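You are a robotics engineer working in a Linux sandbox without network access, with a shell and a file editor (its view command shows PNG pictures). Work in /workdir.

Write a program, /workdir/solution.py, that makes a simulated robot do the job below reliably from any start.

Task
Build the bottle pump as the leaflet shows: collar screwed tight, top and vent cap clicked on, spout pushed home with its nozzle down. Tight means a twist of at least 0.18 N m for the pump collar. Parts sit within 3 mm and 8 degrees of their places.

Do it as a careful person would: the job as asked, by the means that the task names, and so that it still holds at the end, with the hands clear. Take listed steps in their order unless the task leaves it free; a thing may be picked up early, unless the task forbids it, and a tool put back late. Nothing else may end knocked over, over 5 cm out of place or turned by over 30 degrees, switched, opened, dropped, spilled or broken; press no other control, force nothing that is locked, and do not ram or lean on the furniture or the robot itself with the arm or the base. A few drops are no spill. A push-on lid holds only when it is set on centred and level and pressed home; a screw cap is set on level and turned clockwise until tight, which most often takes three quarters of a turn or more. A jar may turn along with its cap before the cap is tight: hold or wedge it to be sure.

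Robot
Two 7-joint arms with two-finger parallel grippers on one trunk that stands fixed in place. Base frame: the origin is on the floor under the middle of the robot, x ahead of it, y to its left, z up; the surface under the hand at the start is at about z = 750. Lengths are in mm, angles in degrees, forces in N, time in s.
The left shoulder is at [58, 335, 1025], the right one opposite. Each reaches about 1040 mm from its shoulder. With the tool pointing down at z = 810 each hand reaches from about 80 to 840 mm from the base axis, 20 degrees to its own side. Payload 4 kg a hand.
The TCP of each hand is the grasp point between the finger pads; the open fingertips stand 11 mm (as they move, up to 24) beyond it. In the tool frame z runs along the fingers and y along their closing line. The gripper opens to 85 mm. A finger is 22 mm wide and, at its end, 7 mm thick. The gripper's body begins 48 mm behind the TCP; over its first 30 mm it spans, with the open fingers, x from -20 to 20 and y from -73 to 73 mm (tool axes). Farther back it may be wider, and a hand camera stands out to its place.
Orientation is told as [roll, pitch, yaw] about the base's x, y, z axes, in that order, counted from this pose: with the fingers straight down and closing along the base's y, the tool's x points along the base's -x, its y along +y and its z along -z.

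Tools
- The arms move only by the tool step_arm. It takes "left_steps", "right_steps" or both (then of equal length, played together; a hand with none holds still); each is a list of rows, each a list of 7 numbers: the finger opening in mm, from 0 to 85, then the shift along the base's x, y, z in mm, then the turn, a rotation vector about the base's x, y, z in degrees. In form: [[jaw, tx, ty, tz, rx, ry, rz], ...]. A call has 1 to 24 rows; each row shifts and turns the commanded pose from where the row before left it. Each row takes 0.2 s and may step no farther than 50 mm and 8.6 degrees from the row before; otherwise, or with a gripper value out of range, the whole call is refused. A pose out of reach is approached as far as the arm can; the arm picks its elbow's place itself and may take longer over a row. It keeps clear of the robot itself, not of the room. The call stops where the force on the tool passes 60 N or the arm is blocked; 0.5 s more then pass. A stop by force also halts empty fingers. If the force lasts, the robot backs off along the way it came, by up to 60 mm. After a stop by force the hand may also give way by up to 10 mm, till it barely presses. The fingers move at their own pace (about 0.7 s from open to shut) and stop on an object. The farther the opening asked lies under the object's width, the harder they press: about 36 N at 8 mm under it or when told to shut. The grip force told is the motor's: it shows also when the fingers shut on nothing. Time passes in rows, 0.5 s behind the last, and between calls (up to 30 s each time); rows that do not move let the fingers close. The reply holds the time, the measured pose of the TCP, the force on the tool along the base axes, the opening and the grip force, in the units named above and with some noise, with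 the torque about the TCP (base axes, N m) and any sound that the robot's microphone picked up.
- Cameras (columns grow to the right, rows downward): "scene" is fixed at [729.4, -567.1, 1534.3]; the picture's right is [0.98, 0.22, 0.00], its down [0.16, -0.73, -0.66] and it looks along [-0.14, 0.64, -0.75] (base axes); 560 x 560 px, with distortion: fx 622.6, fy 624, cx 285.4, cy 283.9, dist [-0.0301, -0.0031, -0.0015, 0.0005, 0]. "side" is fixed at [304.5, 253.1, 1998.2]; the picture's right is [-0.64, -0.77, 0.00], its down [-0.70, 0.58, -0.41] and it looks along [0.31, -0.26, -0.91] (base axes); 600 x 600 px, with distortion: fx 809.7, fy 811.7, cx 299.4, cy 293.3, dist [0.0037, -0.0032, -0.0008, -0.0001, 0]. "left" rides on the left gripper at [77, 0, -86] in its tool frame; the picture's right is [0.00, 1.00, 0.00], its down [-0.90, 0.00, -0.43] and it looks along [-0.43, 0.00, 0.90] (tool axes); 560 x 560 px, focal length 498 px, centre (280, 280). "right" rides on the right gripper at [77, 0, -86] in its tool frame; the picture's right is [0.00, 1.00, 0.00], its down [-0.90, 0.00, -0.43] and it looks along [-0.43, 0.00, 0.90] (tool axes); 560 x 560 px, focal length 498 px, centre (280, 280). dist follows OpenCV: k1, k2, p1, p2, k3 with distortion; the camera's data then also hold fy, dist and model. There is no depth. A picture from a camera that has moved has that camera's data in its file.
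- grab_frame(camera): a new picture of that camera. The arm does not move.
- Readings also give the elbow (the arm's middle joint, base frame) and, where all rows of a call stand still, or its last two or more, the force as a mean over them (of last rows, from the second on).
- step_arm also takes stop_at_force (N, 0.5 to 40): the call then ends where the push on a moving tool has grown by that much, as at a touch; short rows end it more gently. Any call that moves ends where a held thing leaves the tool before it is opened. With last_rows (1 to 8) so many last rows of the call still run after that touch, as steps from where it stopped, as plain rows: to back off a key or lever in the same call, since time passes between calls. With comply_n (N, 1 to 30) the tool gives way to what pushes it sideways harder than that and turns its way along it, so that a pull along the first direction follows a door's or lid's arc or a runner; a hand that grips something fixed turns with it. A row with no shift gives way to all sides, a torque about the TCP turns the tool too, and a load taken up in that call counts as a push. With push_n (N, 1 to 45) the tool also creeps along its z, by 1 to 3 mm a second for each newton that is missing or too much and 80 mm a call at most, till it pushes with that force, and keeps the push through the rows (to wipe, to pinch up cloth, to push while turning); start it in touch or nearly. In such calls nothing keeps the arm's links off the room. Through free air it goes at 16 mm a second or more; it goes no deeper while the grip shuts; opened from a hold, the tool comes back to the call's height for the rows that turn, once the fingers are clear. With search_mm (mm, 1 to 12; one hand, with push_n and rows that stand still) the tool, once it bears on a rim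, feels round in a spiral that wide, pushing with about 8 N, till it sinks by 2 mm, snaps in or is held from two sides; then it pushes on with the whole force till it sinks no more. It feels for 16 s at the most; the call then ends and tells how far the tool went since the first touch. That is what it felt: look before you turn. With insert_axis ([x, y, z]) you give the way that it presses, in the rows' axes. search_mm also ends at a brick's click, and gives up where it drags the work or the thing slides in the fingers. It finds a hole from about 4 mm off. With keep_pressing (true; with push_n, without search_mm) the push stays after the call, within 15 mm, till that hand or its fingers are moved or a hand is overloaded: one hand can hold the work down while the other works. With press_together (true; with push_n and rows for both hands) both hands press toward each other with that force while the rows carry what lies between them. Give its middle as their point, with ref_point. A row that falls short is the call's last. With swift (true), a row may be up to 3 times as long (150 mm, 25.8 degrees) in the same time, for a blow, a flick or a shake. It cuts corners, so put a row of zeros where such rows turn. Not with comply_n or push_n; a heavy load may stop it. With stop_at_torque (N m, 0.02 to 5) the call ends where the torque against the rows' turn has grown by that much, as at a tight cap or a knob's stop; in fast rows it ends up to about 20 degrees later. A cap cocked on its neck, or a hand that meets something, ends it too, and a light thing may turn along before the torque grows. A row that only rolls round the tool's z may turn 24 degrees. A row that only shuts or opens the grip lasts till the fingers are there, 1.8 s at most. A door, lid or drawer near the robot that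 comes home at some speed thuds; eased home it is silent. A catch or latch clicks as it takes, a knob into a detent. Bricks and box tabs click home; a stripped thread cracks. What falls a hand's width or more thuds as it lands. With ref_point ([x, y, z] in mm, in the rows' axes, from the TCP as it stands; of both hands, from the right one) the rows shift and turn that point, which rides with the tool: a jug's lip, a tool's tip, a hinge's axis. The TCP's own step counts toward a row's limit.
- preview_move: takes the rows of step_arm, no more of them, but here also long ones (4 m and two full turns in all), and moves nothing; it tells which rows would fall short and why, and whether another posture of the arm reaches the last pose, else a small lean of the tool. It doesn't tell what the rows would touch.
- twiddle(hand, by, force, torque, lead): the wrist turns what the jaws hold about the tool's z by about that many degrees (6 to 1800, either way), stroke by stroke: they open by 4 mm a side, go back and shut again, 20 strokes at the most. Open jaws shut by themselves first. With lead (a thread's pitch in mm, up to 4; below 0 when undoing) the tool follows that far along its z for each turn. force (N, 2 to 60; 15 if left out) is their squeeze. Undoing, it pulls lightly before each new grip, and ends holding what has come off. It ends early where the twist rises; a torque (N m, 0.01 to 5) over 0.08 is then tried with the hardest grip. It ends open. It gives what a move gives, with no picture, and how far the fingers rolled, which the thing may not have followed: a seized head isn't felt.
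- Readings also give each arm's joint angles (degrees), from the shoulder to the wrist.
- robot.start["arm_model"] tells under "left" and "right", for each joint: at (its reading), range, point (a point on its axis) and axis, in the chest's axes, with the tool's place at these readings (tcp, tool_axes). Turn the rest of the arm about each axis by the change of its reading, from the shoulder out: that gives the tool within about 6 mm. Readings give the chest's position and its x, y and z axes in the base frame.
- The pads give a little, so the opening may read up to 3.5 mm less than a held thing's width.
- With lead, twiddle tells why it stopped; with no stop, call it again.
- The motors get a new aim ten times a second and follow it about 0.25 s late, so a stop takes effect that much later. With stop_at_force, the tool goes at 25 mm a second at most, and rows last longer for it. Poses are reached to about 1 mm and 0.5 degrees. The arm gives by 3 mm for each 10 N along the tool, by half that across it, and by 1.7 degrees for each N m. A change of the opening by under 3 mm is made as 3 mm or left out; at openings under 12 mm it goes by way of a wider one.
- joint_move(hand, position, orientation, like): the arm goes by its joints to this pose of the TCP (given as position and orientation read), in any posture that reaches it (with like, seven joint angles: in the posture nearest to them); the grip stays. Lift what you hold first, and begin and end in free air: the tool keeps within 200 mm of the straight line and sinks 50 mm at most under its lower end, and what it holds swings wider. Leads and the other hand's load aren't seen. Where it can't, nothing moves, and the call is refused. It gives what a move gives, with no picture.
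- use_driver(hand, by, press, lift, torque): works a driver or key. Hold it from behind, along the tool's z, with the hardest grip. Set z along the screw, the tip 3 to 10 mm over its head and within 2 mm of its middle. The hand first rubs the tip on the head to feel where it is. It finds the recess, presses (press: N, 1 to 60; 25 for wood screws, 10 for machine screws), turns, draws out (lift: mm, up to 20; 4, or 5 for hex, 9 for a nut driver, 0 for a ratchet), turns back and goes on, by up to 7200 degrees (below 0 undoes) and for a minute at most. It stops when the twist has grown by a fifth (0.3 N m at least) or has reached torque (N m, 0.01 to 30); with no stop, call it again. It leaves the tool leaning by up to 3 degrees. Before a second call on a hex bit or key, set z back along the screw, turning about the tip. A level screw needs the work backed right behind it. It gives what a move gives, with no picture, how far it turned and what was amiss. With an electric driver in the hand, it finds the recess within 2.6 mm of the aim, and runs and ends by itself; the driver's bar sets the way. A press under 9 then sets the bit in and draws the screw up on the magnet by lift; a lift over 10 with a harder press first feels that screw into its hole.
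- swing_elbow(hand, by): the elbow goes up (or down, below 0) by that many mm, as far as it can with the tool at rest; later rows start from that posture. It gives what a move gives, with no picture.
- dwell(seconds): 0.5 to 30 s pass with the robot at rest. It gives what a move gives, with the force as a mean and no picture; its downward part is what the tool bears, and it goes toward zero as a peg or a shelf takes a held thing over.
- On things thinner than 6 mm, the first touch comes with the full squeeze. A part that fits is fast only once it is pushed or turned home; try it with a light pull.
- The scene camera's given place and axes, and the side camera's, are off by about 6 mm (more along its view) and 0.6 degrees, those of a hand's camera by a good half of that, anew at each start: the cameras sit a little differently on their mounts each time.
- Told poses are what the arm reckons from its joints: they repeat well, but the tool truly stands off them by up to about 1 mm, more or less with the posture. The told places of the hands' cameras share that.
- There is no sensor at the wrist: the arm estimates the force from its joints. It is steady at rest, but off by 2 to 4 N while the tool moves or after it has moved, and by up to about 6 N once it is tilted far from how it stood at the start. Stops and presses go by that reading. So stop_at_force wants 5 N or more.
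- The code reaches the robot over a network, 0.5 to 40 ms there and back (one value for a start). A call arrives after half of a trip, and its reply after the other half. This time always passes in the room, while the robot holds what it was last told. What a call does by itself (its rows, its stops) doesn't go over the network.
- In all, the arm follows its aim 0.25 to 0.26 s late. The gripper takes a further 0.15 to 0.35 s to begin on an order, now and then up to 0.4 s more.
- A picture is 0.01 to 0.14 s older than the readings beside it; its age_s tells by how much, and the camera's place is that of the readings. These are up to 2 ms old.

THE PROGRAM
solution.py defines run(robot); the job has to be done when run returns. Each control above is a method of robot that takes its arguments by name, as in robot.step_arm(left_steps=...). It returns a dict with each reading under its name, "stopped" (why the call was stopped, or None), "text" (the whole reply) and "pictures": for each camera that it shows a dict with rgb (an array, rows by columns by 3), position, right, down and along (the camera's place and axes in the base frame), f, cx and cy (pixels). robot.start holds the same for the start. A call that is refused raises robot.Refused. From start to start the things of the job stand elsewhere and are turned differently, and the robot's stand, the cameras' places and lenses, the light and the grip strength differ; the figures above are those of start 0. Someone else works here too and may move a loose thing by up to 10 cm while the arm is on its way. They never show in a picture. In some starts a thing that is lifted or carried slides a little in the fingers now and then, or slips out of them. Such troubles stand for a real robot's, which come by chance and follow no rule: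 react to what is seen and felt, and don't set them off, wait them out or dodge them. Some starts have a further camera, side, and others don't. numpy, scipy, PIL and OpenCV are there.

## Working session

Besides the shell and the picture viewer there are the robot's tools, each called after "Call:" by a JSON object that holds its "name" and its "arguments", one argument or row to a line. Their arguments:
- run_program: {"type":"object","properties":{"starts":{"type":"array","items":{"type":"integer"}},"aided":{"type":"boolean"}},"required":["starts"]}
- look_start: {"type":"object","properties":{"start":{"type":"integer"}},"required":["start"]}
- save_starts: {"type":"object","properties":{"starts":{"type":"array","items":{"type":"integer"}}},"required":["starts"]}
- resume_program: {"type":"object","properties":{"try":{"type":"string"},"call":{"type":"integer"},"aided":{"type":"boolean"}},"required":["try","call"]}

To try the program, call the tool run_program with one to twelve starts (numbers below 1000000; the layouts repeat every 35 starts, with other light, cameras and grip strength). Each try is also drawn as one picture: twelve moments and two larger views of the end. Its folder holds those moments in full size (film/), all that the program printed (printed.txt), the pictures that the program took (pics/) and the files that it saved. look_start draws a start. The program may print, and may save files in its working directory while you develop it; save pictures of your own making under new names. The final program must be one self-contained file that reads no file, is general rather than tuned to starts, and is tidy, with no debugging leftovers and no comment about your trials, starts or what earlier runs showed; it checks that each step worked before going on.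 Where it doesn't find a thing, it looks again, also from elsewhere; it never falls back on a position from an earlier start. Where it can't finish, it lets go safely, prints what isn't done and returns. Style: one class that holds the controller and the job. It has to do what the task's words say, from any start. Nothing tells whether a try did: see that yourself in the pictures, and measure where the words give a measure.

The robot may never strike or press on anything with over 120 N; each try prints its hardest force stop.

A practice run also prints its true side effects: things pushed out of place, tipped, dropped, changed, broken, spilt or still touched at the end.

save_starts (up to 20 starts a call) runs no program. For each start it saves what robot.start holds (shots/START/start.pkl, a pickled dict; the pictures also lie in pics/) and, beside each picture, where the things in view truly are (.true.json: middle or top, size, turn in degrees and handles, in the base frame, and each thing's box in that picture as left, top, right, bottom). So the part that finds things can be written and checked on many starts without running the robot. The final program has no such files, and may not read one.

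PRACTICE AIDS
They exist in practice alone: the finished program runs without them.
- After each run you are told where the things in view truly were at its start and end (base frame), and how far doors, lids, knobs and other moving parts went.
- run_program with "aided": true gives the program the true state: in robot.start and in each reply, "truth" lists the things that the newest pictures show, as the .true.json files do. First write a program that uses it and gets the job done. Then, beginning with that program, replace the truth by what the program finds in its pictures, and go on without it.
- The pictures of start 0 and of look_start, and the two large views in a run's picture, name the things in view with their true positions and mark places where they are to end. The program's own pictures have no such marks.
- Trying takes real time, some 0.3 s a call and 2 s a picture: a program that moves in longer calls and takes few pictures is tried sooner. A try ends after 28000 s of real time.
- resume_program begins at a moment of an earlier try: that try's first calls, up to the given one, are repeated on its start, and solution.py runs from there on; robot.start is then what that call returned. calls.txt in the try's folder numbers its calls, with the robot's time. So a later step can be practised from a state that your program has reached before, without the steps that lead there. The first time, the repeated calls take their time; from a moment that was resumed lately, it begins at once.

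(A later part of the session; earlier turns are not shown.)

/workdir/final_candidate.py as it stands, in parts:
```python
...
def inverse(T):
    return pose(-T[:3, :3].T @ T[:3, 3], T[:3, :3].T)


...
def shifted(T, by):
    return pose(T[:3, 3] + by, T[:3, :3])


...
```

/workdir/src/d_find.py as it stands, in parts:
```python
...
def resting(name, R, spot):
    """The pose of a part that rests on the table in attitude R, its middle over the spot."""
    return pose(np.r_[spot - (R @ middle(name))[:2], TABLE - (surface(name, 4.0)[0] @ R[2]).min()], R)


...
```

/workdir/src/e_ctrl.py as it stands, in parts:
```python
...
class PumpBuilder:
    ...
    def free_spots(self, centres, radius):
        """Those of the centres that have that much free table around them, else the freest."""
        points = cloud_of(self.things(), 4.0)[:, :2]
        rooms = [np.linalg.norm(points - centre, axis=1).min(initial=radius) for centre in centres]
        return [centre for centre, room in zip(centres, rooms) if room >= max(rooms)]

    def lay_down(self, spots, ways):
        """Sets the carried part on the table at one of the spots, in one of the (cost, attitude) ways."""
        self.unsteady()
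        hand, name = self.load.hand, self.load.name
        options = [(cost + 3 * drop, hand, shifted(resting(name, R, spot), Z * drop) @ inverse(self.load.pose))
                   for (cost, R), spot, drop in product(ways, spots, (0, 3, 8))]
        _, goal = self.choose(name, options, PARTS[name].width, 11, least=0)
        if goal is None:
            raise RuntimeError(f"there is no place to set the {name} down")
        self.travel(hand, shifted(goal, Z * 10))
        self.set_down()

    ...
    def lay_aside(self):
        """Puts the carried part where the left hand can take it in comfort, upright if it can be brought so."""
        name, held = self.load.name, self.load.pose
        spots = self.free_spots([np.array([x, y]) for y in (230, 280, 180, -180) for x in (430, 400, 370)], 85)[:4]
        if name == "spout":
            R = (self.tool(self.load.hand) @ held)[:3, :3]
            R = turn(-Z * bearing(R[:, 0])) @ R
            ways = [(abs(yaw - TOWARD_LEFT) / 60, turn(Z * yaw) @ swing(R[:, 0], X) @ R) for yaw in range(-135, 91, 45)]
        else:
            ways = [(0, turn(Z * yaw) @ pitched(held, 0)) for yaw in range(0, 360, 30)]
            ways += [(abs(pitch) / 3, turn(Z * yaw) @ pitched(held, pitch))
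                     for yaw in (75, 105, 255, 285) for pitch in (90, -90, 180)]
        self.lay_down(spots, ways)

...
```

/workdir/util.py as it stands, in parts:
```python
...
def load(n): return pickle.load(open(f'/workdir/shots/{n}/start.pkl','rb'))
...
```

Call:
{"name": "run_program", "arguments": {
  "starts": [182,154,181,185,175,176,177,178,179,180,187,189],
  "aided": true
}}

```text
start 182: the program ran to its end; ended at 981 s after 729 calls; force stops 0; side effects: none; picture: runs/063_start182/film.png
truly, at the start (base frame, mm): pump body middle [551.0, 71.0, 801.0], turned -95.0 degrees; pump valve middle [567.0, 145.0, 771.0], turned 47.0 degrees; pump spring middle [595.0, 224.0, 775.0], turned -136.0 degrees; spring cap middle [685.0, 61.0, 764.0], turned -132.0 degrees; pump bellows middle [656.0, 0.0, 784.0], turned 80.0 degrees; pump spout middle [636.0, 189.0, 764.0], turned -27.0 degrees; vent cap middle [506.0, 363.0, 759.0], turned 43.0 degrees; pump collar middle [606.0, -78.0, 764.0], turned -38.0 degrees; pump top middle [513.0, -28.0, 767.0], turned 109.0 degrees; pump kit tray middle [581.0, 67.0, 773.0], turned -95.0 degrees
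truly, at the end (base frame, mm): pump body middle [349.0, 1.0, 796.0], turned 81.0 degrees; pump valve middle [349.0, 3.0, 844.0], turned 6.0 degrees; pump spring middle [349.0, 2.0, 848.0], turned -161.0 degrees; spring cap middle [350.0, 2.0, 870.0], turned -132.0 degrees; pump bellows middle [348.0, 3.0, 863.0], turned 61.0 degrees; pump spout middle [361.0, 81.0, 794.0], turned 81.0 degrees; vent cap middle [342.0, -41.0, 817.0], turned 77.0 degrees; pump collar middle [349.0, 3.0, 840.0], turned -67.0 degrees; pump top middle [348.0, 3.0, 896.0], turned 100.0 degrees
[45 p7 69s] TROUBLE the body has left the fingers
Trying again because the body has left the fingers.
[71 p11 99s] TROUBLE the body has left the fingers
Trying again because the body has left the fingers.
[73 p11 102s] TROUBLE the left hand did not get to [ 375.   91. 1019.] (out of reach)
Trying again because the left hand did not get to [ 375.   91. 1019.] (out of reach).
[113 p17 141s] TROUBLE the body does not stand as it was set down
Trying again because the body does not stand as it was set down.
[346 p48 418s] TROUBLE the spring cap has left the fingers
Trying again because the spring cap has left the fingers.
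The collar bears a twist of 0.69 N m.
The pump is built.
calls 729 pics 83 real 1226 cpu 197

start 154: the program ran to its end; ended at 939 s after 688 calls; force stops 0; side effects: none; picture: runs/063_start154/film.png
truly, at the start (base frame, mm): pump body middle [562.0, 203.0, 801.0], turned 29.0 degrees; pump valve middle [601.0, 315.0, 771.0], turned 1.0 degrees; pump spring middle [651.0, 299.0, 775.0], turned 149.0 degrees; spring cap middle [760.0, 244.0, 761.0], turned -44.0 degrees; pump bellows middle [672.0, 52.0, 784.0], turned 77.0 degrees; pump spout middle [774.0, 123.0, 759.0], turned -106.0 degrees; vent cap middle [578.0, 369.0, 764.0], turned 134.0 degrees; pump collar middle [682.0, -32.0, 764.0], turned -91.0 degrees; pump top middle [553.0, 89.0, 767.0], turned -88.0 degrees; pump kit tray middle [626.0, 174.0, 773.0], turned -91.0 degrees
truly, at the end (base frame, mm): pump body middle [415.0, -1.0, 796.0], turned 83.0 degrees; pump valve middle [415.0, 1.0, 844.0], turned -52.0 degrees; pump spring middle [416.0, 1.0, 848.0], turned 99.0 degrees; spring cap middle [416.0, 0.0, 870.0], turned -70.0 degrees; pump bellows middle [415.0, 1.0, 863.0], turned 58.0 degrees; pump spout middle [424.0, 80.0, 794.0], turned 83.0 degrees; vent cap middle [410.0, -43.0, 817.0], turned -111.0 degrees; pump collar middle [415.0, 1.0, 840.0], turned -93.0 degrees; pump top middle [415.0, 1.0, 896.0], turned -103.0 degrees; pump kit tray middle [626.0, 174.0, 773.0], turned -91.0 degrees
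[44 p7 65s] TROUBLE the body has left the fingers
Trying again because the body has left the fingers.
The collar bears a twist of 0.59 N m.
The pump is built.
calls 688 pics 74 real 1518 cpu 402

start 181: the program ran to its end; ended at 841 s after 645 calls; force stops 0; side effects: none; picture: runs/063_start181/film.png
truly, at the start (base frame, mm): pump body middle [544.0, -17.0, 801.0], turned -166.0 degrees; pump valve middle [662.0, 275.0, 771.0], turned 56.0 degrees; pump spring middle [676.0, 213.0, 775.0], turned -157.0 degrees; spring cap middle [607.0, 210.0, 763.0], turned -72.0 degrees; pump bellows middle [598.0, -103.0, 784.0], turned -88.0 degrees; pump spout middle [659.0, 89.0, 769.0], turned -50.0 degrees; vent cap middle [521.0, 55.0, 764.0], turned 69.0 degrees; pump collar middle [658.0, -182.0, 764.0], turned 21.0 degrees; pump top middle [552.0, -181.0, 767.0], turned -46.0 degrees; pump kit tray middle [579.0, 29.0, 773.0], turned -90.0 degrees
truly, at the end (base frame, mm): pump body middle [374.0, 0.0, 796.0], turned 82.0 degrees; pump valve middle [374.0, 2.0, 844.0], turned -1.0 degrees; pump spring middle [373.0, 2.0, 848.0], turned 171.0 degrees; spring cap middle [373.0, 3.0, 870.0], turned -114.0 degrees; pump bellows middle [374.0, 2.0, 863.0], turned -56.0 degrees; pump spout middle [385.0, 81.0, 794.0], turned 82.0 degrees; vent cap middle [368.0, -42.0, 817.0], turned -177.0 degrees; pump collar middle [374.0, 2.0, 840.0], turned 52.0 degrees; pump top middle [374.0, 2.0, 896.0], turned -13.0 degrees
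[251 p36 305s] TROUBLE the fingers missed the spring cap
Trying again because the fingers missed the spring cap.
[312 p45 375s] TROUBLE the bellows has shifted in the fingers
Trying again because the bellows has shifted in the fingers.
The collar bears a twist of 0.46 N m.
The pump is built.
calls 645 pics 71 real 1088 cpu 143

start 185: the program ran to its end; ended at 855 s after 641 calls; force stops 0; side effects: none; picture: runs/063_start185/film.png
truly, at the start (base frame, mm): pump body middle [609.0, 107.0, 801.0], turned -111.0 degrees; pump valve middle [504.0, 183.0, 766.0], turned -15.0 degrees; pump spring middle [790.0, 200.0, 770.0], turned 44.0 degrees; spring cap middle [720.0, 241.0, 763.0], turned 37.0 degrees; pump bellows middle [706.0, -75.0, 784.0], turned -111.0 degrees; pump spout middle [704.0, 137.0, 764.0], turned -87.0 degrees; vent cap middle [503.0, -12.0, 759.0], turned 50.0 degrees; pump collar middle [620.0, -55.0, 764.0], turned 19.0 degrees; pump top middle [727.0, -166.0, 767.0], turned 137.0 degrees; pump kit tray middle [638.0, 60.0, 773.0], turned -90.0 degrees
truly, at the end (base frame, mm): pump body middle [432.0, -1.0, 796.0], turned 84.0 degrees; pump valve middle [432.0, 1.0, 844.0], turned -43.0 degrees; pump spring middle [433.0, 0.0, 848.0], turned 20.0 degrees; spring cap middle [433.0, 0.0, 870.0], turned 49.0 degrees; pump bellows middle [433.0, 1.0, 863.0], turned -92.0 degrees; pump spout middle [441.0, 80.0, 794.0], turned 83.0 degrees; vent cap middle [427.0, -43.0, 817.0], turned 139.0 degrees; pump collar middle [432.0, 1.0, 840.0], turned -8.0 degrees; pump top middle [433.0, 1.0, 896.0], turned -148.0 degrees
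The collar bears a twist of 0.47 N m.
[537 p58 718s] TROUBLE the spout has left the fingers
Trying again because the spout has left the fingers.
The pump is built.
calls 641 pics 70 real 1116 cpu 144

start 175: the program ran to its end; ended at 904 s after 697 calls; force stops 0; side effects: none; picture: runs/063_start175/film.png
truly, at the start (base frame, mm): pump body middle [630.0, -94.0, 801.0], turned 100.0 degrees; pump valve middle [666.0, 177.0, 771.0], turned 101.0 degrees; pump spring middle [715.0, 18.0, 775.0], turned -2.0 degrees; spring cap middle [827.0, 109.0, 758.0], turned 88.0 degrees; pump bellows middle [670.0, 110.0, 784.0], turned 15.0 degrees; pump spout middle [694.0, -22.0, 764.0], turned -10.0 degrees; vent cap middle [661.0, 4.0, 764.0], turned 154.0 degrees; pump collar middle [748.0, -195.0, 764.0], turned -90.0 degrees; pump top middle [628.0, -190.0, 767.0], turned -90.0 degrees
truly, at the end (base frame, mm): pump body middle [434.0, 1.0, 796.0], turned 81.0 degrees; pump valve middle [434.0, 3.0, 844.0], turned 80.0 degrees; pump spring middle [434.0, 3.0, 848.0], turned -4.0 degrees; spring cap middle [434.0, 3.0, 870.0], turned 70.0 degrees; pump bellows middle [435.0, 3.0, 863.0], turned -14.0 degrees; pump spout middle [447.0, 82.0, 794.0], turned 81.0 degrees; vent cap middle [427.0, -41.0, 817.0], turned 175.0 degrees; pump collar middle [434.0, 3.0, 840.0], turned -72.0 degrees; pump top middle [435.0, 3.0, 896.0], turned -58.0 degrees
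[62 p9 87s] TROUBLE the body does not stand as it was set down
Trying again because the body does not stand as it was set down.
The collar bears a twist of 0.49 N m.
[590 p63 771s] TROUBLE the spout has left the fingers
Trying again because the spout has left the fingers.
The pump is built.
calls 697 pics 75 real 1139 cpu 133

start 176: the program ran to its end; ended at 777 s after 589 calls; force stops 0; side effects: none; picture: runs/063_start176/film.png
truly, at the start (base frame, mm): pump body middle [512.0, 103.0, 801.0], turned 173.0 degrees; pump valve middle [531.0, 298.0, 771.0], turned 5.0 degrees; pump spring middle [675.0, 125.0, 775.0], turned 82.0 degrees; spring cap middle [573.0, 222.0, 763.0], turned -107.0 degrees; pump bellows middle [680.0, 61.0, 784.0], turned -152.0 degrees; pump spout middle [658.0, 220.0, 781.0], turned -90.0 degrees; vent cap middle [584.0, 293.0, 764.0], turned -133.0 degrees; pump collar middle [636.0, -99.0, 764.0], turned 97.0 degrees; pump top middle [560.0, -53.0, 767.0], turned 99.0 degrees; pump kit tray middle [588.0, 60.0, 773.0], turned -90.0 degrees
truly, at the end (base frame, mm): pump body middle [374.0, 0.0, 796.0], turned 83.0 degrees; pump valve middle [374.0, 1.0, 844.0], turned -57.0 degrees; pump spring middle [374.0, 1.0, 848.0], turned 56.0 degrees; spring cap middle [374.0, 1.0, 870.0], turned -163.0 degrees; pump bellows middle [374.0, 1.0, 863.0], turned -168.0 degrees; pump spout middle [384.0, 81.0, 794.0], turned 83.0 degrees; vent cap middle [369.0, -42.0, 817.0], turned 22.0 degrees; pump collar middle [374.0, 1.0, 840.0], turned 115.0 degrees; pump top middle [374.0, 1.0, 896.0], turned 94.0 degrees
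The collar bears a twist of 0.45 N m.
[493 p55 650s] TROUBLE there is no way to take hold of the spout
Trying again because there is no way to take hold of the spout.
The pump is built.
calls 589 pics 68 real 989 cpu 117

start 177: the program ran to its end; ended at 762 s after 568 calls; force stops 0; side effects: none; picture: runs/063_start177/film.png
truly, at the start (base frame, mm): pump body middle [581.0, -53.0, 801.0], turned 49.0 degrees; pump valve middle [594.0, 113.0, 771.0], turned -25.0 degrees; pump spring middle [726.0, 16.0, 775.0], turned -93.0 degrees; spring cap middle [690.0, 230.0, 763.0], turned 156.0 degrees; pump bellows middle [669.0, 155.0, 784.0], turned -62.0 degrees; pump spout middle [791.0, 235.0, 760.0], turned -117.0 degrees; vent cap middle [506.0, 49.0, 759.0], turned -20.0 degrees; pump collar middle [697.0, -213.0, 764.0], turned -163.0 degrees; pump top middle [565.0, -173.0, 767.0], turned -47.0 degrees; pump kit tray middle [662.0, 10.0, 773.0], turned -92.0 degrees
truly, at the end (base frame, mm): pump body middle [437.0, 1.0, 796.0], turned 85.0 degrees; pump valve middle [437.0, 2.0, 844.0], turned -39.0 degrees; pump spring middle [438.0, 2.0, 848.0], turned -102.0 degrees; spring cap middle [438.0, 2.0, 870.0], turned 64.0 degrees; pump bellows middle [437.0, 2.0, 863.0], turned -85.0 degrees; pump spout middle [444.0, 82.0, 794.0], turned 85.0 degrees; vent cap middle [433.0, -42.0, 817.0], turned 96.0 degrees; pump collar middle [437.0, 2.0, 840.0], turned 170.0 degrees; pump top middle [437.0, 2.0, 896.0], turned -1.0 degrees
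The collar bears a twist of 0.55 N m.
The pump is built.
calls 568 pics 62 real 1012 cpu 122

start 178: the program ran to its end; ended at 842 s after 611 calls; force stops 0; side effects: none; picture: runs/063_start178/film.png
truly, at the start (base frame, mm): pump body middle [551.0, 53.0, 801.0], turned -166.0 degrees; pump valve middle [454.0, 201.0, 766.0], turned -110.0 degrees; pump spring middle [644.0, 43.0, 775.0], turned 157.0 degrees; spring cap middle [731.0, 90.0, 758.0], turned -44.0 degrees; pump bellows middle [658.0, -40.0, 784.0], turned -90.0 degrees; pump spout middle [689.0, 169.0, 768.0], turned 172.0 degrees; vent cap middle [459.0, -25.0, 759.0], turned -69.0 degrees; pump collar middle [634.0, -124.0, 764.0], turned 87.0 degrees; pump top middle [507.0, -105.0, 767.0], turned -87.0 degrees; pump kit tray middle [588.0, 60.0, 773.0], turned -90.0 degrees
truly, at the end (base frame, mm): pump body middle [369.0, -2.0, 796.0], turned 82.0 degrees; pump valve middle [369.0, -1.0, 844.0], turned -157.0 degrees; pump spring middle [369.0, -2.0, 848.0], turned 145.0 degrees; spring cap middle [369.0, -2.0, 870.0], turned -87.0 degrees; pump bellows middle [369.0, -1.0, 863.0], turned -78.0 degrees; pump spout middle [380.0, 78.0, 794.0], turned 82.0 degrees; vent cap middle [363.0, -44.0, 817.0], turned 14.0 degrees; pump collar middle [369.0, -1.0, 840.0], turned 117.0 degrees; pump top middle [369.0, -1.0, 896.0], turned -104.0 degrees
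The collar bears a twist of 0.58 N m.
The pump is built.
calls 611 pics 67 real 1134 cpu 157

start 179: the program ran to its end; ended at 778 s after 566 calls; force stops 0; side effects: none; picture: runs/063_start179/film.png
truly, at the start (base frame, mm): pump body middle [632.0, 34.0, 801.0], turned -5.0 degrees; pump valve middle [643.0, 333.0, 766.0], turned 9.0 degrees; pump spring middle [690.0, 177.0, 775.0], turned -112.0 degrees; spring cap middle [764.0, 103.0, 763.0], turned -115.0 degrees; pump bellows middle [775.0, -19.0, 784.0], turned 49.0 degrees; pump spout middle [789.0, 275.0, 770.0], turned -98.0 degrees; vent cap middle [646.0, 268.0, 764.0], turned 21.0 degrees; pump collar middle [751.0, -112.0, 764.0], turned 34.0 degrees; pump top middle [636.0, -101.0, 767.0], turned -55.0 degrees; pump kit tray middle [696.0, 28.0, 773.0], turned -81.0 degrees
truly, at the end (base frame, mm): pump body middle [430.0, -1.0, 796.0], turned 83.0 degrees; pump valve middle [430.0, 1.0, 844.0], turned -32.0 degrees; pump spring middle [430.0, 0.0, 848.0], turned -146.0 degrees; spring cap middle [429.0, -1.0, 870.0], turned -109.0 degrees; pump bellows middle [430.0, 0.0, 863.0], turned 31.0 degrees; pump spout middle [440.0, 80.0, 794.0], turned 83.0 degrees; vent cap middle [424.0, -43.0, 817.0], turned 15.0 degrees; pump collar middle [430.0, 0.0, 840.0], turned 42.0 degrees; pump top middle [430.0, 0.0, 896.0], turned -32.0 degrees
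The collar bears a twist of 0.66 N m.
The pump is built.
calls 566 pics 62 real 982 cpu 114

start 180: the program ran to its end; ended at 945 s after 721 calls; force stops 0; side effects: none; picture: runs/063_start180/film.png
truly, at the start (base frame, mm): pump body middle [642.0, 77.0, 801.0], turned -24.0 degrees; pump valve middle [630.0, 243.0, 771.0], turned 80.0 degrees; pump spring middle [847.0, 188.0, 770.0], turned 74.0 degrees; spring cap middle [681.0, 229.0, 763.0], turned -60.0 degrees; pump bellows middle [757.0, 109.0, 784.0], turned 171.0 degrees; pump spout middle [758.0, 270.0, 781.0], turned -90.0 degrees; vent cap middle [581.0, 182.0, 764.0], turned -137.0 degrees; pump collar middle [719.0, -66.0, 764.0], turned 155.0 degrees; pump top middle [609.0, -119.0, 767.0], turned -32.0 degrees; pump kit tray middle [688.0, 110.0, 773.0], turned -90.0 degrees
truly, at the end (base frame, mm): pump body middle [429.0, -3.0, 796.0], turned 82.0 degrees; pump valve middle [428.0, -2.0, 844.0], turned 47.0 degrees; pump spring middle [429.0, -2.0, 848.0], turned 42.0 degrees; spring cap middle [429.0, -2.0, 870.0], turned -79.0 degrees; pump bellows middle [429.0, -2.0, 863.0], turned 139.0 degrees; pump spout middle [439.0, 77.0, 794.0], turned 83.0 degrees; vent cap middle [423.0, -45.0, 817.0], turned -54.0 degrees; pump collar middle [429.0, -2.0, 840.0], turned 180.0 degrees; pump top middle [429.0, -2.0, 896.0], turned -32.0 degrees
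[44 p7 63s] TROUBLE the body has left the fingers
Trying again because the body has left the fingers.
The collar bears a twist of 0.62 N m.
[616 p72 814s] TROUBLE the spout has left the fingers
Trying again because the spout has left the fingers.
The pump is built.
calls 721 pics 84 real 1154 cpu 147

start 187: the program ran to its end; ended at 877 s after 622 calls; force stops 0; side effects: none; picture: runs/063_start187/film.png
truly, at the start (base frame, mm): pump body middle [579.0, 130.0, 801.0], turned 82.0 degrees; pump valve middle [554.0, 229.0, 771.0], turned -13.0 degrees; pump spring middle [695.0, 145.0, 775.0], turned 74.0 degrees; spring cap middle [692.0, 227.0, 763.0], turned -154.0 degrees; pump bellows middle [662.0, 36.0, 784.0], turned -161.0 degrees; pump spout middle [788.0, 132.0, 759.0], turned -110.0 degrees; vent cap middle [535.0, 29.0, 764.0], turned 165.0 degrees; pump collar middle [677.0, -49.0, 764.0], turned -95.0 degrees; pump top middle [582.0, 20.0, 767.0], turned -97.0 degrees; pump kit tray middle [637.0, 160.0, 773.0], turned -95.0 degrees
truly, at the end (base frame, mm): pump body middle [411.0, -2.0, 796.0], turned 83.0 degrees; pump valve middle [411.0, 0.0, 844.0], turned -49.0 degrees; pump spring middle [411.0, 1.0, 848.0], turned 40.0 degrees; spring cap middle [411.0, 1.0, 870.0], turned -172.0 degrees; pump bellows middle [411.0, 0.0, 863.0], turned 179.0 degrees; pump spout middle [421.0, 79.0, 794.0], turned 83.0 degrees; vent cap middle [406.0, -44.0, 817.0], turned -82.0 degrees; pump collar middle [411.0, 0.0, 840.0], turned -92.0 degrees; pump top middle [411.0, 0.0, 896.0], turned -117.0 degrees; pump kit tray middle [637.0, 160.0, 773.0], turned -95.0 degrees
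The collar bears a twist of 0.38 N m.
The pump is built.
calls 622 pics 68 real 1310 cpu 242

start 189: the program ran to its end; ended at 997 s after 733 calls; force stops 0; side effects: none; picture: runs/063_start189/film.png
truly, at the start (base frame, mm): pump body middle [562.0, 203.0, 801.0], turned 29.0 degrees; pump valve middle [601.0, 315.0, 771.0], turned 1.0 degrees; pump spring middle [652.0, 299.0, 775.0], turned 149.0 degrees; spring cap middle [760.0, 244.0, 761.0], turned -44.0 degrees; pump bellows middle [672.0, 51.0, 784.0], turned 77.0 degrees; pump spout middle [774.0, 123.0, 759.0], turned -106.0 degrees; vent cap middle [578.0, 369.0, 764.0], turned 134.0 degrees; pump collar middle [682.0, -32.0, 764.0], turned -91.0 degrees; pump top middle [553.0, 89.0, 767.0], turned -88.0 degrees; pump kit tray middle [626.0, 174.0, 773.0], turned -91.0 degrees
truly, at the end (base frame, mm): pump body middle [408.0, -3.0, 796.0], turned 82.0 degrees; pump valve middle [409.0, -1.0, 844.0], turned -45.0 degrees; pump spring middle [408.0, -2.0, 848.0], turned 100.0 degrees; spring cap middle [407.0, -2.0, 870.0], turned -53.0 degrees; pump bellows middle [409.0, -2.0, 863.0], turned 57.0 degrees; pump spout middle [420.0, 78.0, 794.0], turned 82.0 degrees; vent cap middle [403.0, -45.0, 817.0], turned -111.0 degrees; pump collar middle [409.0, -1.0, 840.0], turned -91.0 degrees; pump top middle [409.0, -2.0, 896.0], turned -108.0 degrees; pump kit tray middle [626.0, 174.0, 773.0], turned -91.0 degrees
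[341 p42 403s] TROUBLE the spring cap does not go down onto its seat
Trying again because the spring cap does not go down onto its seat.
The collar bears a twist of 0.61 N m.
The pump is built.
calls 733 pics 76 real 1400 cpu 283
```

```bash
cd /workdir && for d in runs/063_*; do echo == $d; grep -E "carry|plug|TROUBLE the spout|hold of the spout" $d/log.txt | sed 's/ \+/ /g' | cut -c1-170; done
```

```text
== runs/063_start154
[589 p64 814s] carry spout [102, 105, 106, 101, 101, 102, 102, 102, 101, 101, 106, 105, 104, 96, 90, 89, 88, 87, 87, 86, 86, 87, 87, 88]
[590 p64 814s] carry spout [102, 105, 106, 101, 101, 102, 102, 102, 101, 101, 106, 105, 103, 93, 90, 89, 88, 87, 87, 86, 86, 87, 87, 88]
[622 p68 863s] carry spout [73, 73, 81, 117, 154, 190, 227, 262]
[623 p68 863s] carry spout [73, 73, 74, 74, 82]
[635 p70 874s] plug [-17.1 0. -0.6] [-0.1 -0.8 -1.4]
== runs/063_start175
[587 p63 766s] carry spout [78, 79, 80, 81, 81, 81, 99, 129, 159, 190, 220, 251, 255, 256, 256]
[588 p63 766s] carry spout [78, 79, 80, 81, 81, 81, 81, 83, 85, 84, 86, 113, 140, 120, 97]
[590 p63 771s] TROUBLE the spout has left the fingers
[629 p69 824s] carry spout [96, 127, 159, 190, 221, 251, 258, 259, 259, 259, 259, 259]
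[630 p69 824s] carry spout [78, 82, 83, 83, 88, 115, 142, 148, 147, 124, 101, 79]
[642 p71 836s] plug [-17.2 0.3 -0.7] [ 0.8 1.8 -0.3]
== runs/063_start176
[493 p55 650s] TROUBLE there is no way to take hold of the spout
[546 p64 725s] carry spout [143, 144, 144, 142, 119, 96, 95, 95, 95, 95, 95, 95, 95, 95, 95, 108, 135, 162, 189, 216, 243, 249, 250]
[547 p64 725s] carry spout [143, 144, 144, 144, 140, 114, 95, 95, 95, 95, 95, 95, 95, 95, 95, 95, 101, 101, 101, 93, 89, 89, 89]
[560 p66 741s] plug [-17.2 -0.2 -0.5] [-2.4 0.8 -2.4]
== runs/063_start177
[515 p57 696s] carry spout [122, 121, 127, 132, 137, 146, 147, 124, 108, 98, 107, 112, 109, 96, 101, 100, 99, 98, 89, 84, 86, 114, 141, 169, 197, 224, 231, 258]
[516 p57 696s] carry spout [122, 121, 125, 128, 129, 133, 142, 118, 108, 98, 98, 112, 112, 111, 110, 100, 99, 98, 93, 84, 83, 82, 81, 80, 80, 79, 79, 81]
[527 p59 712s] plug [-17.9 -0.2 -0.2] [ 2.5 -1.7 -0.6]
== runs/063_start178
[512 p57 714s] carry spout [129, 105, 81, 81, 80, 80, 80, 79, 80, 84, 83, 83, 92, 84, 77, 70, 69, 78]
[513 p57 714s] carry spout [129, 103, 81, 81, 80, 80, 80, 79, 80, 84, 83, 83, 92, 84, 77, 70, 69, 69]
[538 p59 748s] carry spout [125, 158, 191, 224, 257, 258, 258, 260, 262, 262, 261]
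[539 p59 748s] carry spout [93, 132, 171, 210, 249, 257, 257, 257, 256, 245, 234]
[550 p61 766s] carry spout [249, 256, 260, 256, 224, 181, 138]
[559 p63 779s] plug [-18.7 0. -0.6] [-1.6 1.2 -0.1]
== runs/063_start179
[512 p57 711s] carry spout [92, 117, 119, 119, 119, 119, 119, 119, 119, 97, 96, 96, 88, 86, 89, 89, 90, 92, 120, 147, 175, 203, 231, 259, 259]
[513 p57 711s] carry spout [92, 117, 119, 120, 120, 120, 120, 120, 120, 121, 97, 96, 95, 91, 89, 89, 90, 90, 84, 82, 72, 72, 72, 72, 79]
[526 p59 727s] plug [-17.3 -0.1 -1. ] [ 1.1 0.9 -0.7]
== runs/063_start180
[613 p72 811s] carry spout [143, 142, 137, 114, 91, 91, 91, 91, 91, 91, 91, 91, 91, 91, 94, 98, 103, 130, 157, 184, 211, 238, 248, 249]
[614 p72 811s] carry spout [143, 142, 140, 137, 111, 91, 91, 91, 91, 91, 91, 91, 91, 91, 91, 98, 98, 98, 96, 87, 87, 88, 88, 88]
[616 p72 814s] TROUBLE the spout has left the fingers
[656 p78 867s] carry spout [78, 93, 93, 93, 91, 84, 85, 85, 75, 74, 80, 80, 80, 80, 82, 110, 139, 167, 196, 225, 253, 261]
[657 p78 867s] carry spout [78, 93, 93, 93, 93, 84, 85, 85, 79, 74, 79, 80, 80, 80, 79, 79, 79, 74, 74, 74, 74, 82]
[669 p80 881s] plug [-17.9 -0.2 -0.2] [ 0.4 -0.4 0.5]
== runs/063_start181
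[580 p65 763s] carry spout [77, 77, 78, 78, 78, 78, 79, 79, 85, 111, 141, 170, 200, 229, 256, 261, 260, 261]
[581 p65 763s] carry spout [77, 77, 78, 78, 78, 78, 79, 79, 82, 85, 85, 85, 85, 75, 75, 75, 73, 81]
[593 p67 776s] plug [-18. 0.8 -0.4] [ 0.3 1.2 -0.8]
== runs/063_start182
[660 p77 888s] carry spout [126, 126, 125, 105, 85, 77, 83, 83, 83, 109, 139, 169, 199, 229, 254, 257]
[661 p77 888s] carry spout [126, 126, 125, 102, 79, 77, 83, 83, 83, 83, 83, 84, 73, 74, 75, 81]
[674 p79 905s] plug [-17.4 -0.1 -0.3] [-0.3 0.3 1. ]
== runs/063_start185
[537 p58 718s] TROUBLE the spout has left the fingers
[575 p64 774s] carry spout [126, 121, 99, 78, 78, 78, 79, 79, 79, 83, 86, 86, 86, 86, 113, 141, 170, 198, 226, 255, 259, 261, 261]
[576 p64 774s] carry spout [126, 122, 98, 78, 78, 78, 79, 79, 79, 80, 86, 86, 86, 86, 83, 77, 78, 79, 79, 76, 74, 74, 81]
[589 p66 790s] plug [-18. 0.3 0.1] [ 1.4 1.4 -0.4]
== runs/063_start187
[522 p58 752s] carry spout [106, 110, 112, 108, 110, 111, 112, 113, 114, 114, 117, 120, 119, 116, 106, 104, 103, 101, 100, 98, 96, 95, 94, 93]
[523 p58 752s] carry spout [106, 110, 112, 108, 110, 111, 112, 113, 114, 114, 118, 120, 119, 113, 106, 104, 103, 101, 100, 98, 96, 95, 94, 93]
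[559 p62 804s] carry spout [72, 73, 80, 117, 153, 190, 226, 261]
[560 p62 804s] carry spout [72, 73, 73, 73, 81]
[570 p64 814s] plug [-18.3 0.9 0.8] [ 0.6 -0.6 -0.6]
== runs/063_start189
[633 p66 874s] carry spout [106, 110, 112, 107, 109, 111, 112, 113, 113, 114, 114, 120, 120, 119, 113, 105, 104, 102, 101, 99, 97, 96, 94, 93, 92]
[634 p66 874s] carry spout [106, 110, 112, 107, 109, 111, 112, 113, 113, 114, 114, 120, 120, 119, 111, 105, 104, 102, 101, 99, 97, 96, 94, 93, 92]
[669 p70 925s] carry spout [74, 74, 80, 116, 153, 189, 226, 262]
[670 p70 925s] carry spout [74, 74, 74, 74, 74, 82]
[682 p72 936s] plug [-17.6 0.2 -0. ] [ 0. 0.5 -1.7]
```

```bash
cd /workdir && ./lg 063 189 'put the spring cap' 'put the bellows' | head -70; echo; ./lg 063 182 'stand the body' 'set up the left' | head -50
```

```text
[239 p34 293s] STEP put the spring cap on
[240 p34 293s] choose left cost 6.0 gap 2.7 yaw 135 tilt 6
[244 p35 306s] inspect spring cap 0.29 err [0.7 -0.3 3.4] tilt 11/19
[248 p36 308s] inspect spring cap 0.38 err [1.3 0.5 3. ] tilt 19/19
[248 p36 308s] flat spring cap 0.56 0.48 beyond 11 err [-0.7 2.8 -2.8] tilt 0/19
[248 p36 308s] both spring cap err [1.1 0.6 2.9] tilt 22/19
[249 p36 308s] choose left cost 3.0 gap 5.1 yaw -170 tilt 20
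[257 p36 318s] grip spring cap 28.80 28.70 short 0.2
[259 p36 320s] choose left cost 1.7 gap 1.6 yaw 131 tilt 24
[264 p37 330s] load spring cap 0.58 [-0.3 -0. -0. ] err [0.4 0.7 3.6] tilt 3/14
[264 p37 330s] pump body 0.81 err [-0.1 1. 0.2] tilt 0/0
[268 p37 335s] down spring cap gap 6.3 [1.1 0.6 -0.1] ([861.0, 886.0], -109.0)
[274 p38 340s] load spring cap 0.60 [0.2 -0.5 0.3] err [0.4 0.2 3.1] tilt 3/14
[274 p38 340s] pump body 0.81 err [0.3 0.9 0.2] tilt 0/0
[279 p38 345s] down spring cap gap 6.5 [1.1 1. 0.9] ([861.0, 886.0], -109.0)
[285 p39 349s] load spring cap 0.59 [-0.6 0.1 -0.1] err [0.7 0.3 3.4] tilt 5/14
[285 p39 349s] pump body 0.82 err [-0.5 1.1 0.2] tilt 0/0
[292 p39 356s] down spring cap gap 6.5 [0.1 0.1 0.7] ([861.0, 886.0], -109.0)
[298 p40 360s] load spring cap 0.60 [0. 0. 0.2] err [0.2 0.2 2.7] tilt 5/14
[298 p40 360s] pump body 0.80 err [-0.5 1.2 0.2] tilt 0/0
[305 p40 367s] down spring cap gap 6.1 [0.3 0.9 1.3] ([861.0, 886.0], -109.0)
[311 p41 371s] load spring cap 0.58 [0.1 -0. -0. ] err [0.6 0.6 3.1] tilt 5/14
[311 p41 371s] pump body 0.82 err [-0.6 1. 0.2] tilt 0/0
[318 p41 378s] down spring cap gap 6.2 [1.7 1. 0.8] ([861.0, 886.0], -110.0)
[324 p42 382s] load spring cap 0.60 [0.4 0.1 0.2] err [0. 0.6 3. ] tilt 4/14
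[324 p42 382s] pump body 0.79 err [-0.5 0.8 0.2] tilt 0/0
[331 p42 389s] down spring cap gap 6.0 [0.7 1.1 0.6] ([860.0, 886.0], -109.0)
[334 p42 390s] choose left cost 1.9 gap 3.6 yaw -150 tilt 28
[339 p42 401s] laid spring cap 4.90 ([747.0, 773.0], -30.0)
[341 p42 403s] TROUBLE the spring cap does not go down onto its seat
[342 p42 403s] choose left cost 1.2 gap 4.0 yaw 165 tilt 0
[346 p43 408s] inspect spring cap 0.62 err [0.2 0.8 1.4] tilt 1/0
[350 p44 410s] inspect spring cap 0.59 err [-0. 0.3 1. ] tilt 1/0
[350 p44 410s] flat spring cap 0.80 0.80 beyond 106 err [-0.5 0.5 0.2] tilt 0/0
[350 p44 410s] both spring cap err [-0.5 0.5 0.2] tilt 0/0
[351 p44 410s] choose left cost 1.2 gap 4.0 yaw 165 tilt 0
[358 p44 420s] grip spring cap 30.00 35.50 short -0.6
[360 p44 420s] choose left cost 2.6 gap 0.9 yaw 147 tilt 0
[364 p45 428s] load spring cap 0.86 [-0.1 -0.5 -0.5] err [-0.5 1.1 0.6] tilt 1/1
[364 p45 428s] pump body 0.78 err [-0.3 1.1 0.2] tilt 0/0
[371 p45 436s] down spring cap gap 0.4 [-0.8 -0.3 0.7] ([862.0, 878.0], -49.0)
[372 p45 436s] eased spring cap -0.30 [-0.7 -0.3 0.5] ([750.0, 842.0], 85.0)
[378 p46 440s] pump body 0.73 err [-0.4 0.9 0.2] tilt 0/0
[378 p46 440s] seat spring cap 0.83 0.57 [0.3 0. 0.7] 1 err [-0.1 1. 0.9] tilt 1/0
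[378 p46 440s] STEP put the bellows on

[26 p5 34s] STEP stand the body between the arms
[27 p5 34s] choose left cost 0.0 gap 11.3 yaw 150 tilt 0
[31 p6 53s] inspect body 0.35 err [-0.2 1.6 -3.4] tilt 0/0
[35 p7 56s] inspect body 0.25 err [0.1 1.7 -2.9] tilt 0/0
[35 p7 56s] flat body 0.76 0.48 beyond -87 err [0.6 1. -0. ] tilt 0/0
[35 p7 56s] both body err [0.6 1. -0. ] tilt 0/0
[36 p7 56s] choose left cost 0.0 gap 11.2 yaw 150 tilt 0
[41 p7 65s] grip body 50.00 21.30 short 0.4
[43 p7 66s] choose left cost 0.0 gap 72.3 yaw 150 tilt 0
[45 p7 69s] stop stopped in row 12 (left hand): the held thing left the tool; the commanded pose is now the measured one
[45 p7 69s] TROUBLE the body has left the fingers
[53 p9 75s] search body 0.40 err [1.3 -0.2 -3.2] tilt 15/15
[54 p9 75s] choose left cost 0.0 gap 11.5 yaw 150 tilt 0
[58 p10 84s] inspect body 0.43 err [-0.8 1.8 -2.7] tilt 15/15
[62 p11 87s] inspect body 0.42 err [-1.1 1.7 -2.6] tilt 15/15
[62 p11 87s] flat body 0.77 0.34 beyond 18 err [-10.8 2.8 -6.8] tilt 0/15
[62 p11 87s] both body err [-1. 1.7 -2.7] tilt 15/15
[63 p11 87s] choose left cost 0.0 gap 11.5 yaw 149 tilt 15
[67 p11 96s] grip body 49.20 17.30 short 0.0
[69 p11 97s] choose left cost 2.0 gap 71.9 yaw 141 tilt 0
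[71 p11 99s] TROUBLE the body has left the fingers
[73 p11 102s] TROUBLE the left hand did not get to [375. 91. 1019.] (out of reach)
[83 p13 112s] search body 0.43 err [1.7 -0.5 -3.5] tilt 0/0
[84 p13 112s] choose left cost 0.2 gap 11.5 yaw 105 tilt 0
[88 p14 119s] inspect body 0.40 err [1.2 1. -3. ] tilt 0/0
[92 p15 122s] inspect body 0.35 err [1. 0.7 -2.9] tilt 0/0
[92 p15 122s] flat body 0.75 0.51 beyond 80 err [1. 0.2 0.2] tilt 0/0
[92 p15 122s] both body err [1. 0.2 0.2] tilt 0/0
[93 p15 122s] choose left cost 0.2 gap 11.5 yaw 105 tilt 0
[97 p15 130s] grip body 49.60 22.40 short 0.1
[99 p15 131s] choose left cost 0.1 gap 72.0 yaw 102 tilt 0
[102 p15 134s] laid body -0.30 ([750.0, 842.0], -95.0)
[105 p15 136s] choose left cost 0.1 gap 11.5 yaw 105 tilt 0
[109 p16 138s] inspect body 0.40 err [0.9 1.1 -2.9] tilt 0/0
[111 p16 141s] MOVED pump body [-66. 0. 0.] to [304. -1. 796.] tilt 0 yaw -95.00 -96.00
[113 p17 141s] inspect body 0.24 err [0.7 1.6 -3. ] tilt 0/0
[113 p17 141s] flat body 0.40 0.27 beyond 152 err [1.9 0.1 0.2] tilt 0/0
[113 p17 141s] both body err [1.9 0.1 0.2] tilt 0/0
[113 p17 141s] TROUBLE the body does not stand as it was set down
[114 p17 141s] choose left cost 0.0 gap 11.5 yaw 135 tilt 0
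[118 p18 146s] inspect body 0.36 err [0.2 2.1 -3. ] tilt 0/0
[122 p19 150s] inspect body 0.33 err [0.3 2.2 -2.9] tilt 0/0
[122 p19 150s] flat body 0.77 0.48 beyond 153 err [1.2 1.8 0.2] tilt 0/0
[122 p19 150s] both body err [1.2 1.8 0.2] tilt 0/0
[123 p19 150s] choose left cost 0.0 gap 11.5 yaw 135 tilt 0
[127 p19 157s] grip body 49.60 22.00 short -0.4
[129 p19 158s] choose left cost 4.0 gap 71.4 yaw 135 tilt 0
[132 p19 162s] laid body -0.10 ([750.0, 842.0], -95.0)
[135 p19 164s] choose left cost 0.2 gap 10.5 yaw 180 tilt 0
[139 p20 167s] inspect body 0.38 err [-1.8 1.4 -2.7] tilt 0/0
```

```bash
cd /workdir && grep -n "NEAREST" src/*.py | head -3; ./lg 063 178 'push the spout' | head -40; python3 - <<'E'
# table's near edge against the tray, from the survey pictures
import glob,json,numpy as np
for d in sorted(glob.glob('/workdir/shots/*'),key=lambda s:int(s.split('/')[-1]))[:25]:
    fs=glob.glob(d+'/pics/*scene*.true.json') or glob.glob(d+'/*scene*.true.json')
    if not fs: continue
    t=json.load(open(fs[0]))
    t=t if isinstance(t,list) else t.get('things',t)
    print(d.split('/')[-1],[(k['name'],k.get('centre'),k.get('size')) for k in t if 'tray' in k['name'] or 'table' in k['name']])
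E
```

```text
src/d_find.py:243:WRIST, NEAREST, REACH = 310, 268, 726
src/e_ctrl.py:192:        return NEAREST < np.linalg.norm(T[:3, 3] - WRIST * T[:3, 2] - self.shoulder[hand]) < REACH
[479 p53 665s] STEP push the spout home, nozzle down
[483 p54 670s] pump body 0.66 err [-2.2 1.3 0.2] tilt 0/0
[487 p54 680s] steady 18.10 [-48.0, 94.5, -60.7, 135.6, 4.0, -10.0, 107.7]
[489 p55 681s] pump body 0.64 err [-1.8 1.7 0.2] tilt 0/0
[490 p55 681s] choose left cost 10.1 gap 5.6 yaw 172 tilt 9
[494 p56 691s] inspect spout 0.39 err [-1.6 -0.2 0.6] tilt 93/97
[498 p57 693s] inspect spout 0.42 err [-1.1 -0.4 2.3] tilt 94/97
[498 p57 693s] both spout err [-1.7 -0.2 0.7] tilt 93/97
[499 p57 693s] choose left cost 10.1 gap 5.6 yaw 172 tilt 8
[507 p57 706s] grip spout 11.80 13.60 short -1.2
[512 p57 714s] carry spout [129, 105, 81, 81, 80, 80, 80, 79, 80, 84, 83, 83, 92, 84, 77, 70, 69, 78]
[513 p57 714s] choose left cost 1.7 gap 3.7 yaw 90 tilt 0
[513 p57 714s] carry spout [129, 103, 81, 81, 80, 80, 80, 79, 80, 84, 83, 83, 92, 84, 77, 70, 69, 69]
[517 p57 725s] laid spout 0.30 ([746.0, 776.0], 90.0)
[520 p57 727s] choose left cost 5.0 gap 4.6 yaw -90 tilt 1
[524 p58 735s] inspect spout 0.52 err [-1.6 0.6 -1.3] tilt 92/95
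[528 p59 738s] inspect spout 0.45 err [-1.4 0.4 -0.3] tilt 93/95
[528 p59 738s] both spout err [-1.6 0.2 -1. ] tilt 92/95
[529 p59 738s] choose left cost 5.5 gap 5.6 yaw -91 tilt 2
[537 p59 747s] grip spout 11.10 14.70 short 0.1
[538 p59 748s] carry spout [125, 158, 191, 224, 257, 258, 258, 260, 262, 262, 261]
[539 p59 748s] choose left cost 1.9 gap 15.8 yaw -99 tilt 2
[539 p59 748s] carry spout [93, 132, 171, 210, 249, 257, 257, 257, 256, 245, 234]
[544 p60 756s] pump body 0.57 err [-1.6 1.5 0.2] tilt 0/0
[548 p60 766s] steady 18.10 [-48.0, 94.9, -61.1, 136.8, 0.8, -12.1, 110.6]
[550 p61 766s] pump body 0.58 err [-1.2 0.9 0.2] tilt 0/0
[550 p61 766s] carry spout [249, 256, 260, 256, 224, 181, 138]
[554 p62 773s] load spout 0.63 [-0.2 -0.9 0.6] err [-2.2 -0.2 -1.1] tilt 92/97
[557 p63 775s] load spout 0.64 [0.3 -0.6 0. ] err [-2.2 -0.6 -1.3] tilt 92/96
[559 p63 779s] plug [-18.7 0. -0.6] [-1.6 1.2 -0.1]
[563 p64 782s] pump body 0.73 err [-1.3 1.1 0.2] tilt 0/0
[563 p64 782s] spout spout 0.66 [-17.6 0.3 0.5] roll 97.0 err [-1. 0.6 1.8] tilt 97/89
[574 p65 795s] pump body 0.75 err [-1.2 0.8 0.2] tilt 0/0
[574 p65 795s] spout spout 0.69 [-17.1 -0.4 0.2] roll 19.9 err [-2.3 -0.1 -0.5] tilt 20/19
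[585 p66 808s] pump body 0.74 err [-1.7 1. 0.2] tilt 0/0
[585 p66 808s] spout spout 0.71 [-16.5 -0.3 0.8] roll 0.1 err [-2.3 0.6 0.3] tilt 4/4
[591 p66 814s] bear 15 0.00
[592 p66 816s] bear 15 1.12
[593 p66 817s] bear 15 3.07
[594 p66 818s] bear 15 5.57
0 [('pump kit tray', [688.0, 10.0, 773.0], [520.0, 240.0, 46.0])]
1 [('pump kit tray', [588.0, 60.0, 773.0], [520.0, 240.0, 46.0])]
2 []
3 [('pump kit tray', [588.0, 60.0, 773.0], [520.0, 240.0, 46.0])]
4 []
5 []
6 [('pump kit tray', [579.0, 29.0, 773.0], [520.0, 240.0, 46.0])]
7 [('pump kit tray', [581.0, 67.0, 773.0], [520.0, 240.0, 46.0])]
8 [('pump kit tray', [688.0, 160.0, 773.0], [520.0, 240.0, 46.0])]
9 [('pump kit tray', [685.0, 2.0, 773.0], [520.0, 240.0, 46.0])]
10 [('pump kit tray', [638.0, 60.0, 773.0], [520.0, 240.0, 46.0])]
11 [('pump kit tray', [638.0, -40.0, 773.0], [520.0, 240.0, 46.0])]
12 [('pump kit tray', [637.0, 160.0, 773.0], [520.0, 240.0, 46.0])]
13 [('pump kit tray', [638.0, -40.0, 773.0], [520.0, 240.0, 46.0])]
14 [('pump kit tray', [626.0, 174.0, 773.0], [520.0, 240.0, 46.0])]
15 [('pump kit tray', [640.0, 190.0, 773.0], [520.0, 240.0, 46.0])]
16 [('pump kit tray', [627.0, -72.0, 773.0], [520.0, 240.0, 46.0])]
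17 [('pump kit tray', [638.0, 160.0, 773.0], [520.0, 240.0, 46.0])]
18 [('pump kit tray', [617.0, 69.0, 773.0], [520.0, 240.0, 46.0])]
19 [('pump kit tray', [597.0, 154.0, 773.0], [520.0, 240.0, 46.0])]
20 [('pump kit tray', [641.0, 64.0, 773.0], [520.0, 240.0, 46.0])]
21 [('pump kit tray', [588.0, 110.0, 773.0], [520.0, 240.0, 46.0])]
22 [('pump kit tray', [588.0, 160.0, 773.0], [520.0, 240.0, 46.0])]
23 [('pump kit tray', [688.0, 10.0, 773.0], [520.0, 240.0, 46.0])]
24 [('pump kit tray', [638.0, 60.0, 773.0], [520.0, 240.0, 46.0])]
```

```bash
cd /workdir && python3 - <<'E'
p='src/e_ctrl.py'
s=open(p).read()
def rep(a,b):
    global s
    assert s.count(a)==1,(s.count(a),a)
    s=s.replace(a,b)
rep('''        """Sets the carried part on the table at one of the spots, in one of the (cost, attitude) ways."""''',
    '''        """Sets the carried part on the table at one of the spots, best the first, in one of the (cost, attitude) ways."""''')
rep('''        options = [(cost + 3 * drop, hand, shifted(resting(name, R, spot), Z * drop) @ inverse(self.load.pose))
                   for (cost, R), spot, drop in product(ways, spots, (0, 3, 8))]''',
    '''        options = [(cost + 1.5 * rank + 3 * drop, hand, shifted(resting(name, R, spot), Z * drop) @ inverse(self.load.pose))
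                   for (cost, R), (rank, spot), drop in product(ways, enumerate(spots), (0, 3, 8))]''')
rep('''        spots = self.free_spots([np.array([x, y]) for y in (230, 280, 180, -180) for x in (430, 400, 370)], 85)[:4]
''','''        spots = [*product((430, 400, 370), (230, 280, 180)), (350, 230), (350, 180), *product((430, 400, 370), [-180])]
        spots = self.free_spots(np.array(spots), 85)[:4]
''')
open(p,'w').write(s)
E
grep -n "def lay_aside" -A 18 src/e_ctrl.py
```

```text
558:    def lay_aside(self):
559-        """Puts the carried part where the left hand can take it in comfort, upright if it can be brought so."""
560-        name, held = self.load.name, self.load.pose
561-        spots = [*product((430, 400, 370), (230, 280, 180)), (350, 230), (350, 180), *product((430, 400, 370), [-180])]
562-        spots = self.free_spots(np.array(spots), 85)[:4]
563-        if name == "spout":
564-            R = (self.tool(self.load.hand) @ held)[:3, :3]
565-            R = turn(-Z * bearing(R[:, 0])) @ R
566-            ways = [(abs(yaw - TOWARD_LEFT) / 60, turn(Z * yaw) @ swing(R[:, 0], X) @ R) for yaw in range(-135, 91, 45)]
567-        else:
568-            ways = [(0, turn(Z * yaw) @ pitched(held, 0)) for yaw in range(0, 360, 30)]
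569-            ways += [(abs(pitch) / 3, turn(Z * yaw) @ pitched(held, pitch))
570-                     for yaw in (75, 105, 255, 285) for pitch in (90, -90, 180)]
571-        self.lay_down(spots, ways)
572-
573-    def take(self, name, target=None):
574-        """Picks a part up as it stands; one that has fallen over is first stood up again."""
575-        if self.load and self.load.name != name:
576-            self.lay_aside()
```

```bash
cd /workdir && python3 final.py && python3 -m py_compile solution.py && grep -cE "note\(|pickle|open\(|truth" solution.py; md5sum solution.py
```

```text
unused attrs set()
1808 lines; longest [126, 126, 127, 127, 128, 128, 128, 128, 128, 128, 129, 130] over 130: 0
0
79e36f1c8f6c98786d9a6ed43814ba5a  solution.py
```

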